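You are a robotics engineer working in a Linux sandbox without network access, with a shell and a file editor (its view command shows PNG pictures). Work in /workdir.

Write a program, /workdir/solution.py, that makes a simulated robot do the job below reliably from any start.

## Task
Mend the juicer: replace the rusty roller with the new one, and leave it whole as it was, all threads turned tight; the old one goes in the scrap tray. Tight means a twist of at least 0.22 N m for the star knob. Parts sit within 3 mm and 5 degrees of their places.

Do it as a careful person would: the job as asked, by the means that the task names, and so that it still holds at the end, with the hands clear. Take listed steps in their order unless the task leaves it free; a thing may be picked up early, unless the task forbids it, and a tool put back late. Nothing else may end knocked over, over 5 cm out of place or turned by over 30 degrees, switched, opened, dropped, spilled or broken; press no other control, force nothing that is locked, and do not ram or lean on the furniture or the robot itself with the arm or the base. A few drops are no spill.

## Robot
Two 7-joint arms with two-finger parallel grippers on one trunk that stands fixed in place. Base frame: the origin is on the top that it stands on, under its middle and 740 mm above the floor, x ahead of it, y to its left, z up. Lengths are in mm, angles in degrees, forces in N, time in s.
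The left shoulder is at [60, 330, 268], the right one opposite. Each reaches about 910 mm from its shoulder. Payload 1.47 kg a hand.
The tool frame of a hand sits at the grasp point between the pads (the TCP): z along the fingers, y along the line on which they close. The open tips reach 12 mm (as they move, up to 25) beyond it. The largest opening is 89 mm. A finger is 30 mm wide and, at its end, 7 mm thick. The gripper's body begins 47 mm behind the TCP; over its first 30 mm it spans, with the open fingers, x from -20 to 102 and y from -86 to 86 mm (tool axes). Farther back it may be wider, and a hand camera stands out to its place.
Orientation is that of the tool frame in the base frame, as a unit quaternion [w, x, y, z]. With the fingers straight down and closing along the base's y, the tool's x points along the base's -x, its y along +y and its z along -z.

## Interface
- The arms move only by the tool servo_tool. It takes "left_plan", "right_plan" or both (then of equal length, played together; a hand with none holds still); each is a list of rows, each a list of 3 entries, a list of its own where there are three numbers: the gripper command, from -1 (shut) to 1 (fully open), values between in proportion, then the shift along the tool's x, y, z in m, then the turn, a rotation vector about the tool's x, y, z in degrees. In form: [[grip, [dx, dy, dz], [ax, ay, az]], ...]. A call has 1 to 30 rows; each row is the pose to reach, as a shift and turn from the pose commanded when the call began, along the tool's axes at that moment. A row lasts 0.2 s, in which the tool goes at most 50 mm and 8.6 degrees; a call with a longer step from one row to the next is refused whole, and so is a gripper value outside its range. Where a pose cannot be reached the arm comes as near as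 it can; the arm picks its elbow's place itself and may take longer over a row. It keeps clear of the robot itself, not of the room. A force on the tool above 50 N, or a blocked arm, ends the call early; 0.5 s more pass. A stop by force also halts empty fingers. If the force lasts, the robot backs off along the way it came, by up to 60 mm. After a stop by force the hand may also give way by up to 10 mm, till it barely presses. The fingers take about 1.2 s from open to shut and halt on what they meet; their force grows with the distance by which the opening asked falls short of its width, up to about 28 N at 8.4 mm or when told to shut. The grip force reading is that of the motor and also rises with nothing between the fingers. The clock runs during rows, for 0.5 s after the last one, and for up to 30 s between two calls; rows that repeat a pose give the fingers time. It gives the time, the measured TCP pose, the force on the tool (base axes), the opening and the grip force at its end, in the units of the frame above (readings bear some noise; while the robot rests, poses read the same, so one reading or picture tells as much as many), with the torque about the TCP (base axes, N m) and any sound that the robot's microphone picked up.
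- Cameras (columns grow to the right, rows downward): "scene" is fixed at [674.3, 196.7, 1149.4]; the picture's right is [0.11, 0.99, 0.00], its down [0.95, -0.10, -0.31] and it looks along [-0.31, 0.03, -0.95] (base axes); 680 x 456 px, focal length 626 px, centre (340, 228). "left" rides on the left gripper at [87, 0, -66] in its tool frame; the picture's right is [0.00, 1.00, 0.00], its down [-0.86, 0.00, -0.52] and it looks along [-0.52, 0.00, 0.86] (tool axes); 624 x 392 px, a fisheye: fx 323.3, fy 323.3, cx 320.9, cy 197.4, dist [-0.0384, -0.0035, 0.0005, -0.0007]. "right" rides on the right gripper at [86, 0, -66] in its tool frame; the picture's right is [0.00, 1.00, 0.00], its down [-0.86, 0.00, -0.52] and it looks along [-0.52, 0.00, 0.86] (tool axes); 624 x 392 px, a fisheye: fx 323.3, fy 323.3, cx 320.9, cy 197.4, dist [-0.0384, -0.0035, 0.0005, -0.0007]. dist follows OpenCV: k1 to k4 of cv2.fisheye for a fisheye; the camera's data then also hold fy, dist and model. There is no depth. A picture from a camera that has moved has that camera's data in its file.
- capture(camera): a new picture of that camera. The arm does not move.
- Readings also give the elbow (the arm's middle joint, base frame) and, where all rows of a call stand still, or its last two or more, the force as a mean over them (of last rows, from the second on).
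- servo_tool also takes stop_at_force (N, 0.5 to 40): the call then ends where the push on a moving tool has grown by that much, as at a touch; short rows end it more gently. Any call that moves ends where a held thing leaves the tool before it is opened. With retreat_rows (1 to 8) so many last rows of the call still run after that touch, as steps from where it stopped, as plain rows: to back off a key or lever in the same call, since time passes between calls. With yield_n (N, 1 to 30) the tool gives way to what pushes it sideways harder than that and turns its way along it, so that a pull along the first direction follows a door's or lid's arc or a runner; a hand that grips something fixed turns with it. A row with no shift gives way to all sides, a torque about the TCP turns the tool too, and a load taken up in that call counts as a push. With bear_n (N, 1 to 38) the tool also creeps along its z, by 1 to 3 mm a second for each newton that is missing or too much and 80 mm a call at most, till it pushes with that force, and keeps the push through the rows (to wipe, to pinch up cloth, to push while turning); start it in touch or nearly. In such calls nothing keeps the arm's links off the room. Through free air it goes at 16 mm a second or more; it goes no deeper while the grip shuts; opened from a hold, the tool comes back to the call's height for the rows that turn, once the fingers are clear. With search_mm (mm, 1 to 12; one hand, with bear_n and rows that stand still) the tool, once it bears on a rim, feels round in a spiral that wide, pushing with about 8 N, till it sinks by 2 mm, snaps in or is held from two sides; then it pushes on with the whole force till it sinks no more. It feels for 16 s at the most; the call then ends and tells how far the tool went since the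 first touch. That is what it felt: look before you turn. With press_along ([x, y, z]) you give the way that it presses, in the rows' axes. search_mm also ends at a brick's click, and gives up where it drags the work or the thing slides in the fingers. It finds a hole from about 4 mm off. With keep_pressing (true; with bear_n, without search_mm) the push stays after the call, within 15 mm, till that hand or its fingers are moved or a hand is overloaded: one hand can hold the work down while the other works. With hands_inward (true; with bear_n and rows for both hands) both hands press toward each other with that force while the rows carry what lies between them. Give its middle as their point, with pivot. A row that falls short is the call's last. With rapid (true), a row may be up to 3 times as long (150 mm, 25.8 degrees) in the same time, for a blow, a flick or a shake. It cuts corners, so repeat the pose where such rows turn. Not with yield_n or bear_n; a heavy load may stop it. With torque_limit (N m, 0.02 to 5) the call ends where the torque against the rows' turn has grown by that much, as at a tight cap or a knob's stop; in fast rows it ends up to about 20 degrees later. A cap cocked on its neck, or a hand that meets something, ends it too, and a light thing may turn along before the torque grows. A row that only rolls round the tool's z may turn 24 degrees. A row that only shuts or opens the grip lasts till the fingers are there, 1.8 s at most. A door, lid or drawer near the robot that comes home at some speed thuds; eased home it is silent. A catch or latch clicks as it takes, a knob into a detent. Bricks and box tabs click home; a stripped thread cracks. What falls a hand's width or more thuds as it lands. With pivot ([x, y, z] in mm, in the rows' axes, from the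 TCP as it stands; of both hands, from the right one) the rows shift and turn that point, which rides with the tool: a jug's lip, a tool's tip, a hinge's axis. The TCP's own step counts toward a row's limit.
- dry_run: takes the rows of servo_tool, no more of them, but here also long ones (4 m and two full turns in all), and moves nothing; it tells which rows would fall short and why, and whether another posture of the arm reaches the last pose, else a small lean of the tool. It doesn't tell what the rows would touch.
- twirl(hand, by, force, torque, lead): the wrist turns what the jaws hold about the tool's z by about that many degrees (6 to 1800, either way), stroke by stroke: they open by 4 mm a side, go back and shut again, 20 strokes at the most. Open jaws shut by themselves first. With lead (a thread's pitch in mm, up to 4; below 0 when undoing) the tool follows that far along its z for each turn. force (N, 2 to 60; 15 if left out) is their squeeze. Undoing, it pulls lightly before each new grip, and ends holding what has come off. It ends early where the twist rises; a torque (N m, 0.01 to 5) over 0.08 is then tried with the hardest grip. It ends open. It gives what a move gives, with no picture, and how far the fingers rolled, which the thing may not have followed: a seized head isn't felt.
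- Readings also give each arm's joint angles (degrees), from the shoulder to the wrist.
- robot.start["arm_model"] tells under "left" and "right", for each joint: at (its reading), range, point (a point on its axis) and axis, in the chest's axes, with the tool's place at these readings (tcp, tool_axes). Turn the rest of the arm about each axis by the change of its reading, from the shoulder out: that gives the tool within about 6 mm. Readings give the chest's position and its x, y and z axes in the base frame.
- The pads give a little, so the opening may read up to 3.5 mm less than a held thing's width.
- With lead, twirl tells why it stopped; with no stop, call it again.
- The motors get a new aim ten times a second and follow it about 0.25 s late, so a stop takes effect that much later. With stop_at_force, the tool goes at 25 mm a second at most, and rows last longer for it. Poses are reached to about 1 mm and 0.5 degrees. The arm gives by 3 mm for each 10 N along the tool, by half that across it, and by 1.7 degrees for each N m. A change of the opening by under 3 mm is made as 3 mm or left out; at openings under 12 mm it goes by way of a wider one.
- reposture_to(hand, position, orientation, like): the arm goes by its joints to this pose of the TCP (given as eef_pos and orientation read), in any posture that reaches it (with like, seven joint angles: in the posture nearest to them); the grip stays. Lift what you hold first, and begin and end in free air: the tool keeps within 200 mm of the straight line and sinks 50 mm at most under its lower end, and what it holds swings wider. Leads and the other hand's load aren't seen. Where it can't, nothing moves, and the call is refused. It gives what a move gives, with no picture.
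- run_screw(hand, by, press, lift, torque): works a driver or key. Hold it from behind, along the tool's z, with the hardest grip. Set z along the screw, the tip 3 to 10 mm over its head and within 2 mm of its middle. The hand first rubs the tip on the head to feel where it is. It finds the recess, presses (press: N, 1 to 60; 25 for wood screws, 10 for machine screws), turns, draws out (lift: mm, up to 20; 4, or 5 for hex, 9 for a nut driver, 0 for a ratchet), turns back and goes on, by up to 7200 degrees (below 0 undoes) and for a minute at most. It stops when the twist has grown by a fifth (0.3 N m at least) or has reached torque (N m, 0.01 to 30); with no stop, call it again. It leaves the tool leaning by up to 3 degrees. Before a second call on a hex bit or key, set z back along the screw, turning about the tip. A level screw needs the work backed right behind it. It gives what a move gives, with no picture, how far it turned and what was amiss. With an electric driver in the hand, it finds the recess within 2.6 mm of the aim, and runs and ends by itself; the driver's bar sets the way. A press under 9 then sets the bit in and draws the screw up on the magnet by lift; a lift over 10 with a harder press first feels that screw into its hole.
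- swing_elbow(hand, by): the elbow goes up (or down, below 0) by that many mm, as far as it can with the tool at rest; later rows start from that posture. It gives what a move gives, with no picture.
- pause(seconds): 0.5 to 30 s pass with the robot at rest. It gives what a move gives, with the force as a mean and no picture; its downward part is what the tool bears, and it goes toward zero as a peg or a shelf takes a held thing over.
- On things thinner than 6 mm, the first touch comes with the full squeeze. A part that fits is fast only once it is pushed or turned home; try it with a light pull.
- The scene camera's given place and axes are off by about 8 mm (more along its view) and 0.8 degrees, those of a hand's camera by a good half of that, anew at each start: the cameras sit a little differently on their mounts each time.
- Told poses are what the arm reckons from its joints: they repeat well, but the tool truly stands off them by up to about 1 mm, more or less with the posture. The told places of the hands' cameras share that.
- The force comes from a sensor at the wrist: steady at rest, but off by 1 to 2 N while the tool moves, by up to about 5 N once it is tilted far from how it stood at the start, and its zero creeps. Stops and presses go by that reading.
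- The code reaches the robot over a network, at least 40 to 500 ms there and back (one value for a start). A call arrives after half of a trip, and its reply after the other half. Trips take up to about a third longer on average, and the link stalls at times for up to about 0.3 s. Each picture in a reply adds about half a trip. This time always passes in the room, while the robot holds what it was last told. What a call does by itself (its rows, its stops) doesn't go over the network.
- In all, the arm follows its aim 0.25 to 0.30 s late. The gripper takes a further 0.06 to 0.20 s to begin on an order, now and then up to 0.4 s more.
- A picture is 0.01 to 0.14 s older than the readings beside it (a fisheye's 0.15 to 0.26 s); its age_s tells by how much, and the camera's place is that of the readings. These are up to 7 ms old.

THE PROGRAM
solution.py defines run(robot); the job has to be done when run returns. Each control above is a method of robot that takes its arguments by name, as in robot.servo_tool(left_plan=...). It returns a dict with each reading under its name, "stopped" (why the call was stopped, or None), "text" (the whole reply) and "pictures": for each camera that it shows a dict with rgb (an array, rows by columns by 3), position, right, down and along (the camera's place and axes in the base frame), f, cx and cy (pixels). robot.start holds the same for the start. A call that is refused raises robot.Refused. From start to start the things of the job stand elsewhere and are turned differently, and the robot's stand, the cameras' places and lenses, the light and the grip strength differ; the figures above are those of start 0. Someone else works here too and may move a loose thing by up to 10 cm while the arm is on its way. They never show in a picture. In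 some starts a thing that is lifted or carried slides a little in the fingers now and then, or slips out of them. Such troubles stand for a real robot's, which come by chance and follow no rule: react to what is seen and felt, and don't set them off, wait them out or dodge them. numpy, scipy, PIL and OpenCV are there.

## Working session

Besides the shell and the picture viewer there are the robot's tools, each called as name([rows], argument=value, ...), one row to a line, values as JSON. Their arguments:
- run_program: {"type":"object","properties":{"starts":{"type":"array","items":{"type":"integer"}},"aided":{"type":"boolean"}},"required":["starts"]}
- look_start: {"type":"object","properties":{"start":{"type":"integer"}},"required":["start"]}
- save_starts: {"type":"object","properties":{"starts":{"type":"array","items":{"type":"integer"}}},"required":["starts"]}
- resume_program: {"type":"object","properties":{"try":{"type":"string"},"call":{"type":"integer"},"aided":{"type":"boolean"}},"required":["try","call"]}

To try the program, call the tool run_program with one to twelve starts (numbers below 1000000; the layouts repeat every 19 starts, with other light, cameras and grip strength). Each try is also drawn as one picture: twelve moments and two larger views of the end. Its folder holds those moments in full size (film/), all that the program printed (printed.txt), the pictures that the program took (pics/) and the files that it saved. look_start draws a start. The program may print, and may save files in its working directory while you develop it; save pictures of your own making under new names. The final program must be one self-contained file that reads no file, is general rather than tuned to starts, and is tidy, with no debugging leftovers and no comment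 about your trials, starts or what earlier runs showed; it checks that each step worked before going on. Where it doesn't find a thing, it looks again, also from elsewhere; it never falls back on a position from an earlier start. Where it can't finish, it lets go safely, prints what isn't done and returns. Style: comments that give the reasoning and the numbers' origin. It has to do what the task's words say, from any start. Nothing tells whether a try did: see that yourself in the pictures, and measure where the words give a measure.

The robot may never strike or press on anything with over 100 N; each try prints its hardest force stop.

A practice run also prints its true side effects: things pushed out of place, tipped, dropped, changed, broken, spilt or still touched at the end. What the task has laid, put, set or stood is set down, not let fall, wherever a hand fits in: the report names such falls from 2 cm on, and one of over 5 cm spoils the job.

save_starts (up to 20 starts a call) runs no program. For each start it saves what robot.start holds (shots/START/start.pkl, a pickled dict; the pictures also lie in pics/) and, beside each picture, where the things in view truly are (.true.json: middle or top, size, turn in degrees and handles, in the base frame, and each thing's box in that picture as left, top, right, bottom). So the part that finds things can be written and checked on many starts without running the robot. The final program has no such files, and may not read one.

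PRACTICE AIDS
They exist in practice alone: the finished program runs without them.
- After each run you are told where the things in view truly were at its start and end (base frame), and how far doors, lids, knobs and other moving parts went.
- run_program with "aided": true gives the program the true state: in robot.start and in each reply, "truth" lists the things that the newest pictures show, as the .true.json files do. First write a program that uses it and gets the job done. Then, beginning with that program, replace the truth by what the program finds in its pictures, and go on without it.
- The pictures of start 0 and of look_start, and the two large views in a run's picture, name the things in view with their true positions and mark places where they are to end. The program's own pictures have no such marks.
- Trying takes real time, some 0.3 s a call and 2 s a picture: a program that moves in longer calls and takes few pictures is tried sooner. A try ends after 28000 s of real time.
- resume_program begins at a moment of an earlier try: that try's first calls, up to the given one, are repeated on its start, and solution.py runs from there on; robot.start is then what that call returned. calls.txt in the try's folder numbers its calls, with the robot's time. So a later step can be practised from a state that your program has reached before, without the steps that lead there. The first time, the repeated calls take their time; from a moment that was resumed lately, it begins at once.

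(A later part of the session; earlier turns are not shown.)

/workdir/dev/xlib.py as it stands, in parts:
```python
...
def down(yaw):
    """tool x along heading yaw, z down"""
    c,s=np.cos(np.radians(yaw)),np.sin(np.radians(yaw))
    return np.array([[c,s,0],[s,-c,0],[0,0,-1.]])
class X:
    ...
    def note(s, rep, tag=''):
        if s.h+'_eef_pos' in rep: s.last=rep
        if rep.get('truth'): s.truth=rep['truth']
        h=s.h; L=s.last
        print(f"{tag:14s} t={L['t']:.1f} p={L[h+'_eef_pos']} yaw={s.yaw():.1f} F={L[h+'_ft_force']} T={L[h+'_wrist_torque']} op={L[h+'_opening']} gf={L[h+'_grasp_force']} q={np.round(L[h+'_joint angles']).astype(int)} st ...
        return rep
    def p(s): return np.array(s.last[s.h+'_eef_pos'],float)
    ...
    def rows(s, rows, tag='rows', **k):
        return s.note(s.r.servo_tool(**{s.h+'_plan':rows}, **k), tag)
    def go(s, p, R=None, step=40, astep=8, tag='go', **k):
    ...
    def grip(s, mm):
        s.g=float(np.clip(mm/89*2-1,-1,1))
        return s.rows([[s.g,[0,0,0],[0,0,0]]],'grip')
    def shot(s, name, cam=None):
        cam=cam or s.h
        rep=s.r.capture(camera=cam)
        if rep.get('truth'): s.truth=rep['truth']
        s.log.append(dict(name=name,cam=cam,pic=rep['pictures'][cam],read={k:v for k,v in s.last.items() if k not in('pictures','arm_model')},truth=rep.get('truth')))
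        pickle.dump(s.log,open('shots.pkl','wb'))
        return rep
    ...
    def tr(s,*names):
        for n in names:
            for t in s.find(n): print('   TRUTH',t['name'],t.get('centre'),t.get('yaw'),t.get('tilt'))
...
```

View /workdir/tmp/a.png

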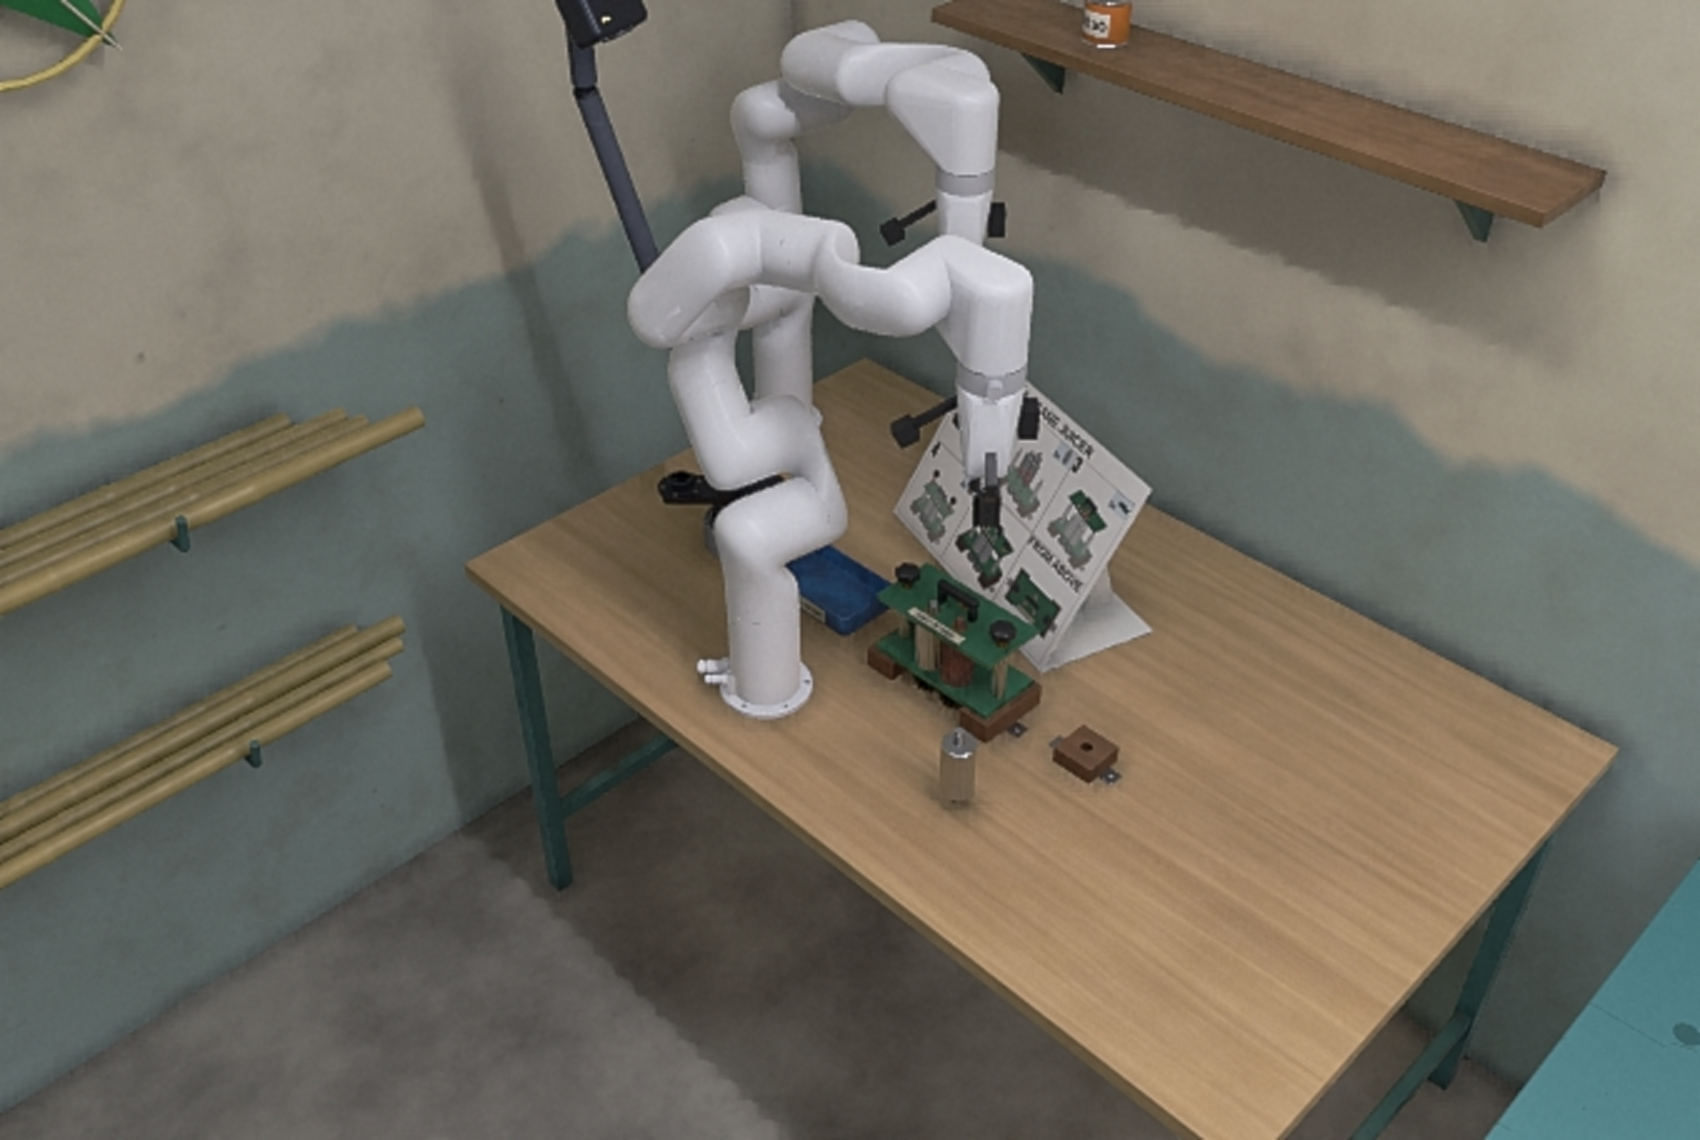

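View /workdir/tmp/b.png

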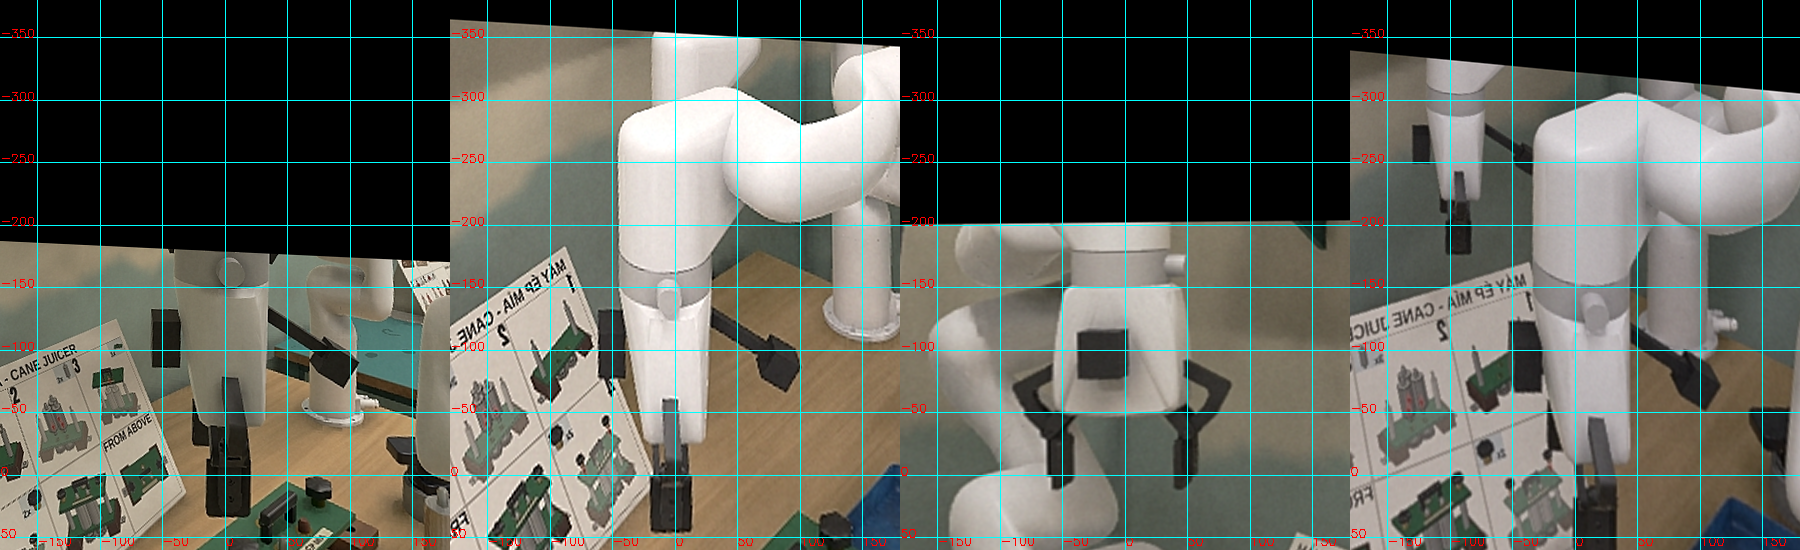

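```bash
cd /workdir; python3 - <<'E'
import pickle,numpy as np
np.set_printoptions(precision=1,suppress=True)
S=pickle.load(open('shots/11/start.pkl','rb')); p=S['pictures']['scene']
c=np.array([311,-325.5,0]); u=np.array([.7071,-.7071,0]); v=np.array([.7071,.7071,0]); M=np.array([u,v,[0,0,1]])
def ray(px): 
    d=p['along']+p['right']*(px[0]/2.5-p['cx'])/p['f']+p['down']*(px[1]/2.5-p['cy'])/p['f']; return M@(p['position']-c),M@d
def hit(px,ax,val):
    o,d=ray(px); return o+d*(val-o[ax])/d[ax]
print('floor/wall',hit((1470,1055),2,-740),'side wall',hit((300,940),2,-740), hit((470,825),2,-740))
for w in (560,600):
    b=hit((1606,175),1,w); print(b,hit((1542,212),2,b[2]),hit((932,12),2,b[2]), 'bracket',hit((1485,238),1,w),hit((1062,92),1,w))
print(M@(np.array([389.5,223,392])-c))
E
```

```text
floor/wall [ 664.7  547.7 -740. ] side wall [-874.4 -692.4 -740. ] [-892.9 -331.  -740. ]
[437.9 560.  704.4] [431.6 419.1 704.4] [-463.2  404.5  704.4] bracket [322.6 560.  584.9] [-343.3  560.   579.9]
[424.7 600.  687.3] [418.2 455.9 687.3] [-496.7  441.   687.3] bracket [306.7 600.  565.2] [-374.2  600.   560. ]
[-332.3  443.4  392. ]
```

```bash
cd /workdir; cat > dev/e5.py <<'E'
def run(robot):
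    S=robot.start
    hand='right'
    x=X(robot,hand); x.g=-1
    c=np.array([311,-325.5,0]); u=np.array([.7071,-.7071,0]); v=np.array([.7071,.7071,0])
    J=lambda a,b,z: c+a*u+b*v+np.array([0,0,z])
    x.note(S)
    R=down(-75); B=J(23.5,-13.6,0)
    x.go(B+[0,0,230],R); x.go(B+R@[3,0,0]+[0,0,145],R,step=10); x.shot('above')
    for off in ((0,0),(1.5,0),(3,0),(0,2),(0,3.5)):
        print('OFFSET',off)
        p=B+R@[off[0],off[1],0]
        x.go(p+[0,0,145],R,step=10); x.tr('roller')
        r=x.go(p+[0,0,112],R,step=3,stop_at_force=9); x.tr('roller')
        if x.p()[2]>125:
            r=x.rows([[-1,[0,0,0],[0,0,0]]]*2,'search',bear_n=8,search_mm=5); print([l for l in r['text'].split('\n') if not l.startswith(('left_','right_','chest'))]); x.tr('roller')
        x.go(x.p()+[0,0,25],R,step=5)
    x.go(B+[0,0,145],R,step=10); x.go(B+[0,0,112],R,step=3,stop_at_force=9); x.shot('in')
    if x.p()[2]>120: return
    x.grip(56); x.go(x.p()+[0,0,120],step=20); x.shot('done'); x.tr('roller')
    # plate
    P=np.array([221,-448,0.])
    x.go(P+[0,0,235],down(-45)); x.grip(40); x.go(P+[0,0,100],down(-45)); x.go(P+[0,0,64],down(-45),step=5,stop_at_force=6); x.grip(0); x.shot('plate')
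    x.go(P+[0,0,120]); x.tr('green cheek plate')
    Q=J(60,-190,0); x.go(Q+[0,0,120]); x.go(Q+[0,0,70]);  x.go(Q+[0,0,40],step=3,stop_at_force=10); x.tr('green cheek plate'); x.shot('flat')
    x.grip(40); x.go(Q+[0,0,130]); x.shot('flat2'); x.tr('green cheek plate')
E
cat dev/xlib.py dev/e5.py > solution.py
```

```text
(no output)
```

resume_program(try="006_start4", call=216, aided=true)

```text
start 4: the program ran to its end; ended at 641 s after 26 calls; force stops 7, the hardest at 66 N; side effects: cane roller is still touched; picture: runs/007_start4/film.png
truly, at the start (base frame, mm): roller middle [285.0, -318.0, 82.0], turned -45.0 degrees; roller middle [478.0, -310.0, 62.0], turned -65.0 degrees; roller middle [330.0, -306.0, 82.0], turned -45.0 degrees; green cheek plate middle [316.0, -321.0, 145.0], turned -45.0 degrees; star knob middle [252.0, -266.0, 145.0], turned -45.0 degrees; star knob middle [370.0, -385.0, 145.0], turned -45.0 degrees; rusty roller middle [318.0, -352.0, 82.0], turned -45.0 degrees; cane scrap top [141.0, -127.0, 4.0], turned -45.0 degrees; leaflet middle [625.0, -125.0, 133.0], turned -54.0 degrees; scrap tray middle [141.0, -127.0, 18.0], turned -45.0 degrees
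truly, at the end (base frame, mm): roller middle [285.0, -318.0, 82.0], turned -45.0 degrees; roller middle [327.0, -361.0, 104.0], turned -62.0 degrees; roller middle [330.0, -306.0, 82.0], turned -45.0 degrees; green cheek plate middle [221.0, -448.0, 36.0], turned -45.0 degrees; star knob middle [355.0, -524.0, 14.0], turned -104.0 degrees; star knob middle [327.0, -495.0, 15.0], turned 135.0 degrees; rusty roller middle [166.0, -130.0, 26.0], turned -93.0 degrees; cane scrap top [160.0, -124.0, 4.0], turned -45.0 degrees; scrap tray middle [160.0, -124.0, 18.0], turned -45.0 degrees; leaflet middle [625.0, -125.0, 133.0], turned -54.0 degrees
 -7 -38   3 160   2  57  70] stop=None
['t: 613.1', "right joints allow a turn about the tool's z of: [160.0, -310.0]", 'the right tool went since the first touch: [4.8, 2.2, 0.4]', 'hardest press of base, trunk or arm so far: 46 N', 'stops so far: 7, the hardest at 66 N']
   TRUTH roller [285.0, -318.0, 82.0] -45.0 0
   TRUTH roller [333.0, -361.0, 104.0] -62.0 3
   TRUTH roller [330.0, -306.0, 82.0] -45.0 0
go             t=615.0 p=[329.9, -351.2, 191.5] yaw=-75.2 F=[-0.2, -0.1, -5.3] T=[0.08, 0.01, 0.0] op=13.6 gf=28.3 q=[ -7 -40   2 157   2  62  69] stop=None
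OFFSET (0, 3.5)
go             t=616.9 p=[322.4, -353.1, 168.9] yaw=-74.9 F=[-5.9, -0.4, 38.4] T=[-0.28, 0.59, -0.12] op=14.1 gf=28.0 q=[ -7 -41   3 162   2  58  69] stop=None
   TRUTH roller [285.0, -318.0, 82.0] -45.0 0
   TRUTH roller [325.0, -362.0, 104.0] -62.0 1
   TRUTH roller [330.0, -306.0, 82.0] -45.0 0
go             t=618.2 p=[322.9, -353.7, 168.8] yaw=-74.9 F=[-0.6, -0.3, -2.6] T=[0.09, 0.11, 0.0] op=13.6 gf=27.9 q=[ -8 -40   3 161   2  58  69] stop=stopped in row 3 (right hand): the force on the tool changed by as much as was asked; the commanded pose now lies on the row's line, as far along as the tool got
   TRUTH roller [285.0, -318.0, 82.0] -45.0 0
   TRUTH roller [326.0, -363.0, 104.0] -62.0 1
   TRUTH roller [330.0, -306.0, 82.0] -45.0 0
search         t=635.6 p=[328.2, -352.5, 169.1] yaw=-74.9 F=[-0.3, 0.4, 2.2] T=[0.04, 0.0, 0.02] op=13.6 gf=27.7 q=[ -8 -39   3 161   2  57  69] stop=None
['t: 635.6', "right joints allow a turn about the tool's z of: [170.0, -310.0]", 'the right tool went since the first touch: [4.9, 1.1, 0.2]', 'hardest press of base, trunk or arm so far: 46 N', 'stops so far: 7, the hardest at 66 N']
   TRUTH roller [285.0, -318.0, 82.0] -45.0 0
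   TRUTH roller [331.0, -362.0, 104.0] -62.0 2
   TRUTH roller [330.0, -306.0, 82.0] -45.0 0
go             t=637.4 p=[328.2, -352.5, 191.7] yaw=-74.9 F=[-0.4, -0.2, -5.1] T=[0.09, -0.03, -0.01] op=13.6 gf=28.2 q=[ -8 -40   3 157   2  63  68] stop=None
go             t=639.2 p=[324.3, -352.1, 169.0] yaw=-75.0 F=[-8.0, 0.7, 40.0] T=[-0.17, 0.73, -0.01] op=14.1 gf=27.5 q=[ -8 -39   4 161   2  58  68] stop=None
go             t=640.5 p=[325.0, -352.1, 169.0] yaw=-75.0 F=[-1.3, -0.2, -2.3] T=[0.06, 0.09, 0.01] op=13.6 gf=27.9 q=[ -8 -39   4 160   2  58  68] stop=stopped in row 3 (right hand): the force on the tool passed its limit at 55 N (the readings are from after the stop); the commanded pose is now the measured one
```

```bash
cd /workdir; grep -v '478.0\|285.0, -318.0, 82.0\] -45.0 0\|330.0, -306.0, 82.0\] -45.0 0' runs/007_start4/printed.txt | sed 's/q=\[[^]]*\]//' | cut -c1-260; tail -1 runs/007_start4/calls.txt
```

```text
               t=521.9 p=[328.9, -344.2, 301.0] yaw=-74.6 F=[-0.1, 0.0, -5.0] T=[0.06, -0.03, 0.0] op=27.3 gf=27.7  stop=None
go             t=523.3 p=[318.1, -351.3, 230.4] yaw=-74.9 F=[0.1, -0.4, -4.9] T=[0.11, 0.01, 0.01] op=27.3 gf=27.7  stop=None
go             t=525.9 p=[327.2, -355.3, 169.6] yaw=-75.0 F=[-6.4, 2.0, 42.7] T=[-0.11, 0.85, -0.07] op=14.7 gf=28.8  stop=None
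OFFSET (0, 0)
go             t=527.4 p=[327.0, -355.2, 169.1] yaw=-75.0 F=[0.0, 0.1, -4.7] T=[0.06, 0.02, 0.0] op=13.6 gf=27.3  stop=stopped in row 2 (right hand): the force on the tool passed its limit at 66 N (the readings are from after the stop); the commanded pose is n
   TRUTH roller [330.0, -365.0, 104.0] -65.0 1
go             t=528.9 p=[326.9, -355.1, 169.1] yaw=-75.0 F=[-0.9, -0.1, -2.6] T=[0.05, 0.08, -0.01] op=13.6 gf=28.1  stop=stopped in row 3 (right hand): the force on the tool changed by as much as was asked; the commanded pose now lies on the row's line, as f
   TRUTH roller [330.0, -365.0, 104.0] -65.0 1
search         t=546.3 p=[332.3, -354.0, 169.3] yaw=-75.0 F=[-1.2, 0.4, 0.6] T=[0.04, 0.13, -0.02] op=13.6 gf=28.2  stop=None
['t: 546.3', "right joints allow a turn about the tool's z of: [160.0, -300.0]", 'the right tool went since the first touch: [5.1, 1.1, 0.2]', 'hardest press of base, trunk or arm so far: 46 N', 'stops so far: 5, the hardest at 66 N']
   TRUTH roller [335.0, -364.0, 104.0] -62.0 2
go             t=548.1 p=[333.1, -353.6, 192.4] yaw=-75.0 F=[0.0, 0.0, -4.9] T=[0.04, 0.02, -0.01] op=13.6 gf=27.6  stop=None
OFFSET (1.5, 0)
go             t=549.9 p=[326.1, -354.6, 168.8] yaw=-75.0 F=[-6.3, 0.9, 40.2] T=[-0.08, 0.69, -0.05] op=14.1 gf=27.8  stop=None
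   TRUTH roller [329.0, -364.0, 104.0] -62.0 0
go             t=551.2 p=[326.7, -354.0, 168.9] yaw=-75.0 F=[-0.8, 0.3, -2.6] T=[0.02, 0.07, 0.0] op=13.6 gf=27.8  stop=stopped in row 3 (right hand): the force on the tool passed its limit at 57 N (the readings are from after the stop); the commanded pose is 
   TRUTH roller [330.0, -363.0, 104.0] -62.0 1
search         t=568.4 p=[332.5, -352.1, 169.3] yaw=-75.0 F=[-1.9, 0.1, 0.9] T=[0.03, 0.22, -0.02] op=13.6 gf=28.0  stop=None
['t: 568.4', "right joints allow a turn about the tool's z of: [160.0, -310.0]", 'the right tool went since the first touch: [5.6, 2.0, 0.4]', 'hardest press of base, trunk or arm so far: 46 N', 'stops so far: 6, the hardest at 66 N']
   TRUTH roller [335.0, -363.0, 104.0] -62.0 3
go             t=570.2 p=[332.2, -351.9, 192.3] yaw=-75.0 F=[-0.4, 0.0, -4.9] T=[0.05, -0.04, -0.01] op=13.6 gf=28.2  stop=None
OFFSET (3, 0)
go             t=572.0 p=[327.5, -356.0, 168.9] yaw=-75.0 F=[-5.4, 1.2, 38.4] T=[-0.04, 0.59, -0.05] op=14.1 gf=27.8  stop=None
   TRUTH roller [330.0, -365.0, 104.0] -62.0 1
go             t=573.4 p=[328.0, -355.8, 168.8] yaw=-75.0 F=[-0.5, -0.3, -2.6] T=[0.02, 0.04, 0.01] op=13.6 gf=27.9  stop=stopped in row 3 (right hand): the force on the tool passed its limit at 52 N (the readings are from after the stop); the commanded pose i
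   TRUTH roller [331.0, -365.0, 104.0] -62.0 1
search         t=590.6 p=[334.1, -353.7, 169.3] yaw=-75.0 F=[-1.7, 0.4, 1.3] T=[0.05, 0.18, 0.0] op=13.6 gf=28.2  stop=None
['t: 590.6', "right joints allow a turn about the tool's z of: [160.0, -300.0]", 'the right tool went since the first touch: [5.7, 1.9, 0.4]', 'hardest press of base, trunk or arm so far: 46 N', 'stops so far: 7, the hardest at 66 N']
   TRUTH roller [336.0, -364.0, 104.0] -62.0 2
go             t=592.5 p=[334.2, -353.6, 192.9] yaw=-75.0 F=[0.1, 0.2, -5.0] T=[0.04, 0.02, 0.0] op=13.6 gf=27.3  stop=None
OFFSET (0, 2)
go             t=594.6 p=[323.9, -353.1, 168.9] yaw=-75.2 F=[-4.7, -0.7, 37.7] T=[-0.28, 0.44, -0.06] op=14.1 gf=28.1  stop=None
   TRUTH roller [327.0, -363.0, 104.0] -62.0 1
go             t=595.9 p=[324.8, -353.0, 168.8] yaw=-75.2 F=[-0.3, -0.2, -2.8] T=[0.06, 0.08, 0.01] op=13.6 gf=27.8  stop=stopped in row 3 (right hand): the force on the tool changed by as much as was asked; the commanded pose now lies on the row's line, as fa
   TRUTH roller [328.0, -362.0, 104.0] -62.0 1
search         t=613.1 p=[329.6, -350.7, 169.3] yaw=-75.2 F=[-1.7, 0.2, 2.5] T=[0.06, 0.21, 0.0] op=13.6 gf=27.5  stop=None
['t: 613.1', "right joints allow a turn about the tool's z of: [160.0, -310.0]", 'the right tool went since the first touch: [4.8, 2.2, 0.4]', 'hardest press of base, trunk or arm so far: 46 N', 'stops so far: 7, the hardest at 66 N']
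   TRUTH roller [333.0, -361.0, 104.0] -62.0 3
go             t=615.0 p=[329.9, -351.2, 191.5] yaw=-75.2 F=[-0.2, -0.1, -5.3] T=[0.08, 0.01, 0.0] op=13.6 gf=28.3  stop=None
OFFSET (0, 3.5)
go             t=616.9 p=[322.4, -353.1, 168.9] yaw=-74.9 F=[-5.9, -0.4, 38.4] T=[-0.28, 0.59, -0.12] op=14.1 gf=28.0  stop=None
   TRUTH roller [325.0, -362.0, 104.0] -62.0 1
go             t=618.2 p=[322.9, -353.7, 168.8] yaw=-74.9 F=[-0.6, -0.3, -2.6] T=[0.09, 0.11, 0.0] op=13.6 gf=27.9  stop=stopped in row 3 (right hand): the force on the tool changed by as much as was asked; the commanded pose now lies on the row's line, as far
   TRUTH roller [326.0, -363.0, 104.0] -62.0 1
search         t=635.6 p=[328.2, -352.5, 169.1] yaw=-74.9 F=[-0.3, 0.4, 2.2] T=[0.04, 0.0, 0.02] op=13.6 gf=27.7  stop=None
['t: 635.6', "right joints allow a turn about the tool's z of: [170.0, -310.0]", 'the right tool went since the first touch: [4.9, 1.1, 0.2]', 'hardest press of base, trunk or arm so far: 46 N', 'stops so far: 7, the hardest at 66 N']
   TRUTH roller [331.0, -362.0, 104.0] -62.0 2
go             t=637.4 p=[328.2, -352.5, 191.7] yaw=-74.9 F=[-0.4, -0.2, -5.1] T=[0.09, -0.03, -0.01] op=13.6 gf=28.2  stop=None
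go             t=639.2 p=[324.3, -352.1, 169.0] yaw=-75.0 F=[-8.0, 0.7, 40.0] T=[-0.17, 0.73, -0.01] op=14.1 gf=27.5  stop=None
go             t=640.5 p=[325.0, -352.1, 169.0] yaw=-75.0 F=[-1.3, -0.2, -2.3] T=[0.06, 0.09, 0.01] op=13.6 gf=27.9  stop=stopped in row 3 (right hand): the force on the tool passed its limit at 55 N (the readings are from after the stop); the commanded pose i
242 640.8 s capture
```

```bash
cd /workdir; mkdir -p src; cat > src/a_geometry.py <<'E'
# ---------------------------------------------------------------------------
# Geometry
# ---------------------------------------------------------------------------

UP = np.array([0.0, 0.0, 1.0])


def unit(v):
    return v / np.linalg.norm(v)


def wrap(angle):
    return (angle + 180.0) % 360.0 - 180.0


def bearing(v):
    return math.degrees(math.atan2(v[1], v[0]))


def level(angle):
    """The level unit vector with this bearing."""
    return np.array([math.cos(math.radians(angle)), math.sin(math.radians(angle)), 0.0])


def turn(axis, angle):
    x, y, z = axis
    cross = np.array([[0.0, -z, y], [z, 0.0, -x], [-y, x, 0.0]])
    a = math.radians(angle)
    return np.eye(3) + math.sin(a) * cross + (1.0 - math.cos(a)) * cross @ cross


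def turn_vector(matrix):
    return Rotation.from_matrix(matrix).as_rotvec(degrees=True)


class Frame:
    """A rigid pose: its axes (as columns) and its origin."""

    def __init__(self, origin=(0.0, 0.0, 0.0), axes=None):
        self.p = np.array(origin, float)
        self.R = np.eye(3) if axes is None else np.array(axes, float)

    def __call__(self, points):
        return np.asarray(points, float) @ self.R.T + self.p

    def __mul__(self, other):
        return Frame(self(other.p), self.R @ other.R)

    def local(self, points):
        return (np.asarray(points, float) - self.p) @ self.R

    def inverse(self):
        return Frame(-self.R.T @ self.p, self.R.T)

    def shifted(self, by):
        return Frame(self.p + by, self.R)

    def nudged(self, six):
        """Shifted by six[:3] mm and turned by six[3:] degrees, in its own axes."""
        return self * Frame(six[:3], Rotation.from_rotvec(six[3:], degrees=True).as_matrix())

    @property
    def yaw(self):
        return bearing(self.R[:, 0])


def upright(origin, yaw=0.0):
    return Frame(origin, turn(UP, yaw))


def pointing(origin, axis):
    """A frame whose z is this axis and whose y is level."""
    axis = unit(np.asarray(axis, float))
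    y = np.cross(UP, axis)
    y = unit(y) if np.linalg.norm(y) > 1e-6 else np.array([0.0, 1.0, 0.0])
    return Frame(origin, np.column_stack([np.cross(y, axis), y, axis]))


def hand_pose(point, heading, tilt=0.0):
    """The tool with its fingers down and its camera toward this bearing.

    A tilt about the closing line raises the camera's side.
    """
    x = level(heading)
    axes = np.column_stack([x, np.cross(-UP, x), -UP])
    return Frame(point, axes @ turn((0.0, 1.0, 0.0), tilt))


def heading_of(pose):
    return bearing(np.cross(pose.R[:, 1], -UP))


def tilt_of(pose):
    return math.degrees(math.atan2(pose.R[:, 2] @ level(heading_of(pose)), -pose.R[2, 2]))


class Solid:
    """A box, or a cylinder along its own z, with the name of its paint."""

    def __init__(self, frame, half, is_round, paint):
        self.frame, self.half = frame, np.array(half, float)
        self.is_round, self.paint = is_round, paint

    def placed(self, frame):
        return Solid(frame * self.frame, self.half, self.is_round, self.paint)

    def grown(self, by):
        return Solid(self.frame, self.half + by, self.is_round, self.paint)

    def distance(self, points):
        """How far the points lie outside the surface (below zero inside)."""
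        q = np.abs(self.frame.local(points))
        if self.is_round:
            q = np.stack([np.hypot(q[..., 0], q[..., 1]), q[..., 2]], -1) - self.half[1:]
        else:
            q = q - self.half
        return np.linalg.norm(np.maximum(q, 0.0), axis=-1) + np.minimum(q.max(-1), 0.0)

    def depth(self, eye, rays):
        """How far each unit ray from the eye goes till it enters (inf for a miss)."""
        out = np.full(len(rays), np.inf)
        to = self.frame.p - eye
        slack = to @ to - self.half @ self.half
        near = np.flatnonzero(rays @ to > math.sqrt(slack)) if slack > 0 else np.arange(len(rays))
        o, d = self.frame.local(eye), rays[near] @ self.frame.R + 1e-9
        first, second = (-self.half - o) / d, (self.half - o) / d
        enter, leave = np.minimum(first, second).max(1), np.maximum(first, second).min(1)
        if self.is_round:
            a, b = (d[:, :2] ** 2).sum(1), d[:, :2] @ o[:2]
            square = b * b - a * (o[:2] @ o[:2] - self.half[0] ** 2)
            root = np.sqrt(np.maximum(square, 0.0))
            enter = np.maximum(enter, (-b - root) / a)
            leave = np.where(square > 0, np.minimum(leave, (root - b) / a), -1.0)
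        hit = (enter < leave) & (leave > 0)
        out[near[hit]] = np.maximum(enter[hit], 0.0)
        return out


def box(xs, ys, zs, paint):
    spans = np.array([xs, ys, zs], float)
    return Solid(Frame(spans.mean(1)), np.ptp(spans, axis=1) / 2, False, paint)


def post(x, y, radius, zs, paint):
    return Solid(Frame((x, y, np.mean(zs))), (radius, radius, np.ptp(zs) / 2), True, paint)


def rod(a, b, radius, paint):
    a, b = np.asarray(a, float), np.asarray(b, float)
    half = (radius, radius, np.linalg.norm(b - a) / 2)
    return Solid(pointing((a + b) / 2, b - a), half, True, paint)


def placed(solids, frame):
    return [solid.placed(frame) for solid in solids]


def clearance(solids, points, radii=0.0):
    """For each ball, the gap to the nearest of the solids."""
    gaps = np.full(np.shape(points)[:-1], 1e4)
    for solid in solids:
        gaps = np.minimum(gaps, solid.distance(points))
    return gaps - radii
E
cat > src/k_kin.py <<'E'
class Linkage:
    """One arm's joints, from robot.start["arm_model"], in the base frame."""

    def __init__(self, model, chest):
        self.zero = np.array(model["at"], float)
        self.range = np.array(model["range"], float)
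        self.points = chest(model["point"])
        self.axes = [unit(chest.R @ axis) for axis in np.array(model["axis"], float)]
        self.tool = chest * Frame(model["tcp"], np.array(model["tool_axes"], float).T)
        self.shoulder = self.points[0]

    def forward(self, joints):
        """The tool's pose, and each joint's point and axis."""
        R, p = np.eye(3), np.zeros(3)
        points, axes = np.empty((7, 3)), np.empty((7, 3))
        for i, angle in enumerate(joints - self.zero):
            points[i], axes[i] = R @ self.points[i] + p, R @ self.axes[i]
            R = R @ turn(self.axes[i], angle)
            p = points[i] - R @ self.points[i]
        return Frame(p, R) * self.tool, points, axes

    def follow(self, joints, pose, margin=1.5):
        """The joints after a short step to the pose, or None if it is out of reach.

        The arm's own controller takes the least joint motion, and so does this.
        """
        low, high = self.range[:, 0] + margin, self.range[:, 1] - margin
        low, high = np.minimum(low, joints), np.maximum(high, joints)
        for _ in range(6):
            tool, points, axes = self.forward(joints)
            spin = pose.R @ tool.R.T
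            spin = np.array([spin[2, 1] - spin[1, 2], spin[0, 2] - spin[2, 0], spin[1, 0] - spin[0, 1]])
            error = np.concatenate([(pose.p - tool.p) / 300.0, spin / 2])
            if np.linalg.norm(error) < 0.002:
                return joints
            jacobian = np.vstack([np.cross(axes, tool.p - points).T / 300.0, axes.T])
            for _ in range(2):
                step = jacobian.T @ np.linalg.solve(jacobian @ jacobian.T + 1e-4 * np.eye(6), error)
                moved = joints + np.degrees(step)
                stuck = (moved < low) | (moved > high)
                if not stuck.any():
                    break
                jacobian[:, stuck] = 0.0
            joints = np.clip(moved, low, high)
        return None
E
cat > tmp/kt.py <<'E'
import math,numpy as np,pickle,re
from scipy.spatial.transform import Rotation
exec(open('src/a_geometry.py').read()); exec(open('src/k_kin.py').read())
np.set_printoptions(precision=1,suppress=True,linewidth=150)
S=pickle.load(open('shots/4/start.pkl','rb'))
K=Linkage(S['arm_model']['right'],Frame(S['chest position'],np.array(S['chest axes']).T))
print(K.tool.p,S['right_eef_pos'],K.tool.R, S['right_orientation'])
for f in ('runs/005_start4/printed.txt','runs/006_start4/printed.txt'):
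  prev=None
  for l in open(f):
    m=re.search(r'p=\[(.*?)\] yaw=(\S+).*q=\[(.*?)\]',l)
    if not m or 'left' in l: continue
    p=np.array(eval('['+m[1]+']')); yaw=float(m[2]); q=np.array(m[3].split(),float)
    T,_,_=K.forward(q)
    if prev is not None and l.startswith('go') and np.abs(q-prev[0]).max()>15:
        q0,T0=prev; qq=q0.copy()
        dh=wrap(heading_of(T)-heading_of(T0))
        for s in np.linspace(0,1,30)[1:]:
            qq=K.follow(qq,hand_pose(T0.p+(T.p-T0.p)*s,heading_of(T0)+dh*s,tilt_of(T0)+(tilt_of(T)-tilt_of(T0))*s))
            if qq is None: break
        print(T.p-p,round(tilt_of(T)),q-q0, None if qq is None else qq-q)
    prev=q,T
E
python3 tmp/kt.py
```

```text
[ 436.8 -462.4  374.4] [436.8, -462.4, 374.3] [[-1.  0. -0.]
 [ 0.  1.  0.]
 [ 0.  0. -1.]] [0.0, 0.0, 1.0, 0.0]
[-0.3 -1.7  1.2] 0 [-6. -5.  5. -1.  5.  4. 25.] [-0.4  0.1 -0.2 -0.   0.2  0.2 -0.5]
[ 1.  -0.  -1.2] 0 [-25.   5.  19.   1.  17.  -5.  71.] [-0.3  0.1  0.  -0.1  0.2  0.  -0.3]
[-1.1 -2.  -4.6] -1 [-26.  -3.  19.   0.  18.   3.  71.] [ 0.4  0.1 -0.3  0.  -0.3 -0.1  0.3]
[ 1.4 -2.8  4.2] 1 [-18.  39. -27. -22. -20. -18. -30.] [-0.5  0.2  0.7 -0.1 -0.2  0.1  0.3]
[-0.1 -5.2 -0.3] 0 [  1.  23.  -2.  13.   4. -35.  -4.] [-0. -0.  0.  0. -0. -0.  0.]
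[-1.4  2.1 -3.2] 0 [ -1. -27.   2. -13.  -6.  39.   5.] [-0.2 -0.1 -0.1  0.1  0.5 -0.2 -0.6]
[-2.8  0.2 -1. ] 0 [ 12. -23.  20.  11.  12.  12.  24.] [-0.4 -0.4  0.   0.3  0.5 -0.2 -0.5]
[ 3.  -0.9  4.5] 1 [-13. -17. -20.   7. -17.  10. -21.] [ 0.2  0.1  0.1 -0.  -0.2  0.1  0.3]
[ 3.4 -0.9  2.3] 1 [  4.  17. -18.  18. -20. -35.   8.] [ 13.2  -6.1 -18.4  -1.8 -17.9   7.7  12. ]
[-0.   2.1 -1.5] 0 [  3. -18.   8.  -7.   9.  23.   0.] [ 0.3  0.  -0.1 -0.  -0.2  0.1  0.3]
[ 0.8  0.3 -0.9] 0 [  4.  -1.   6. -16.   7.  17.   0.] [-0.   0.1  0.2 -0.  -0.   0.   0. ]
[-3.5  0.9 -5.6] -1 [  2.  20.  20.  -6.  18. -12.  39.] [ 0.1 -0.7 -0.3  0.5  0.1 -0.5 -0.1]
[-1.9  3.6 -5.4] -1 [  1.  -5.  -1. -15.   0.  21.   1.] [-0.7 -0.7  0.3  0.5  0.5 -0.5 -0.6]
[-4.2 -1.4 -5. ] -1 [ 43. -10.  16.   3.  14.   6. -40.] [ 0.7  0.  -0.5  0.1 -0.2 -0.2  0.4]
[-0.7  0.5  0.3] 0 [ 23.   3. -16.   0. -13.  -3. -64.] [ 0.  -0.2  0.2  0.1 -0.1 -0.1  0.1]
[-2.4 -3.  -2.1] 0 [ 24.  -2. -16.   0. -13.   2. -65.] [-0.1 -0.7 -0.   0.4 -0.  -0.4 -0.1]
[-5.4 -4.4 -3.8] 30 [  5.  11. -27.  13.  11. -16. -17.] [-0.6 -1.  -0.   0.6 -0.2 -0.5 -0.5]
[4.  1.5 2.9] 30 [-19. -23.  20.  -5. -14.  22.  21.] [ 0.9  0.3 -0.5 -0.4 -0.3  0.4  0.8]
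[0.6 0.9 1.1] -1 [ -5. -17.  33.  -6. -11.  14.  23.] [ 0.1  0.3  0.  -0.2  0.   0.2  0. ]
[-2.3  0.7  0.5] 0 [-23.   2.  16.   0.  13.  -1.  65.] [-0.2  0.2 -0.  -0.1  0.2  0.1 -0.2]
[0.  0.5 1.8] 0 [-24.  -3.  15.  -1.  13.   3.  65.] [-0.1  0.1  0.2 -0.1 -0.1  0.1  0.1]
[ 1.9 -0.5  6.3] 0 [-40.  42. -10. -27. -13. -15.  47.] [ 0.2  0.7 -0.1 -0.9 -0.4  1.   0.3]
[-3.9  4.3 -5.4] 0 [  0.   8.   1.  13.  -1. -19.   1.] [ 0.2 -0.7 -0.3  0.9  0.4 -1.3 -0.4]
[-3.6  0.8 -4.7] -1 [  0. -14.  -1. -15.   3.  30.  -2.] [-0.3 -0.8  0.1  1.   0.4 -1.2 -0.3]
[-2.4  0.3 -0. ] -1 [ -2. -34.  -6.  25.   0.   8.  -8.] [ 0.4  0.2 -0.3 -0.1 -0.3  0.1  0.3]
```

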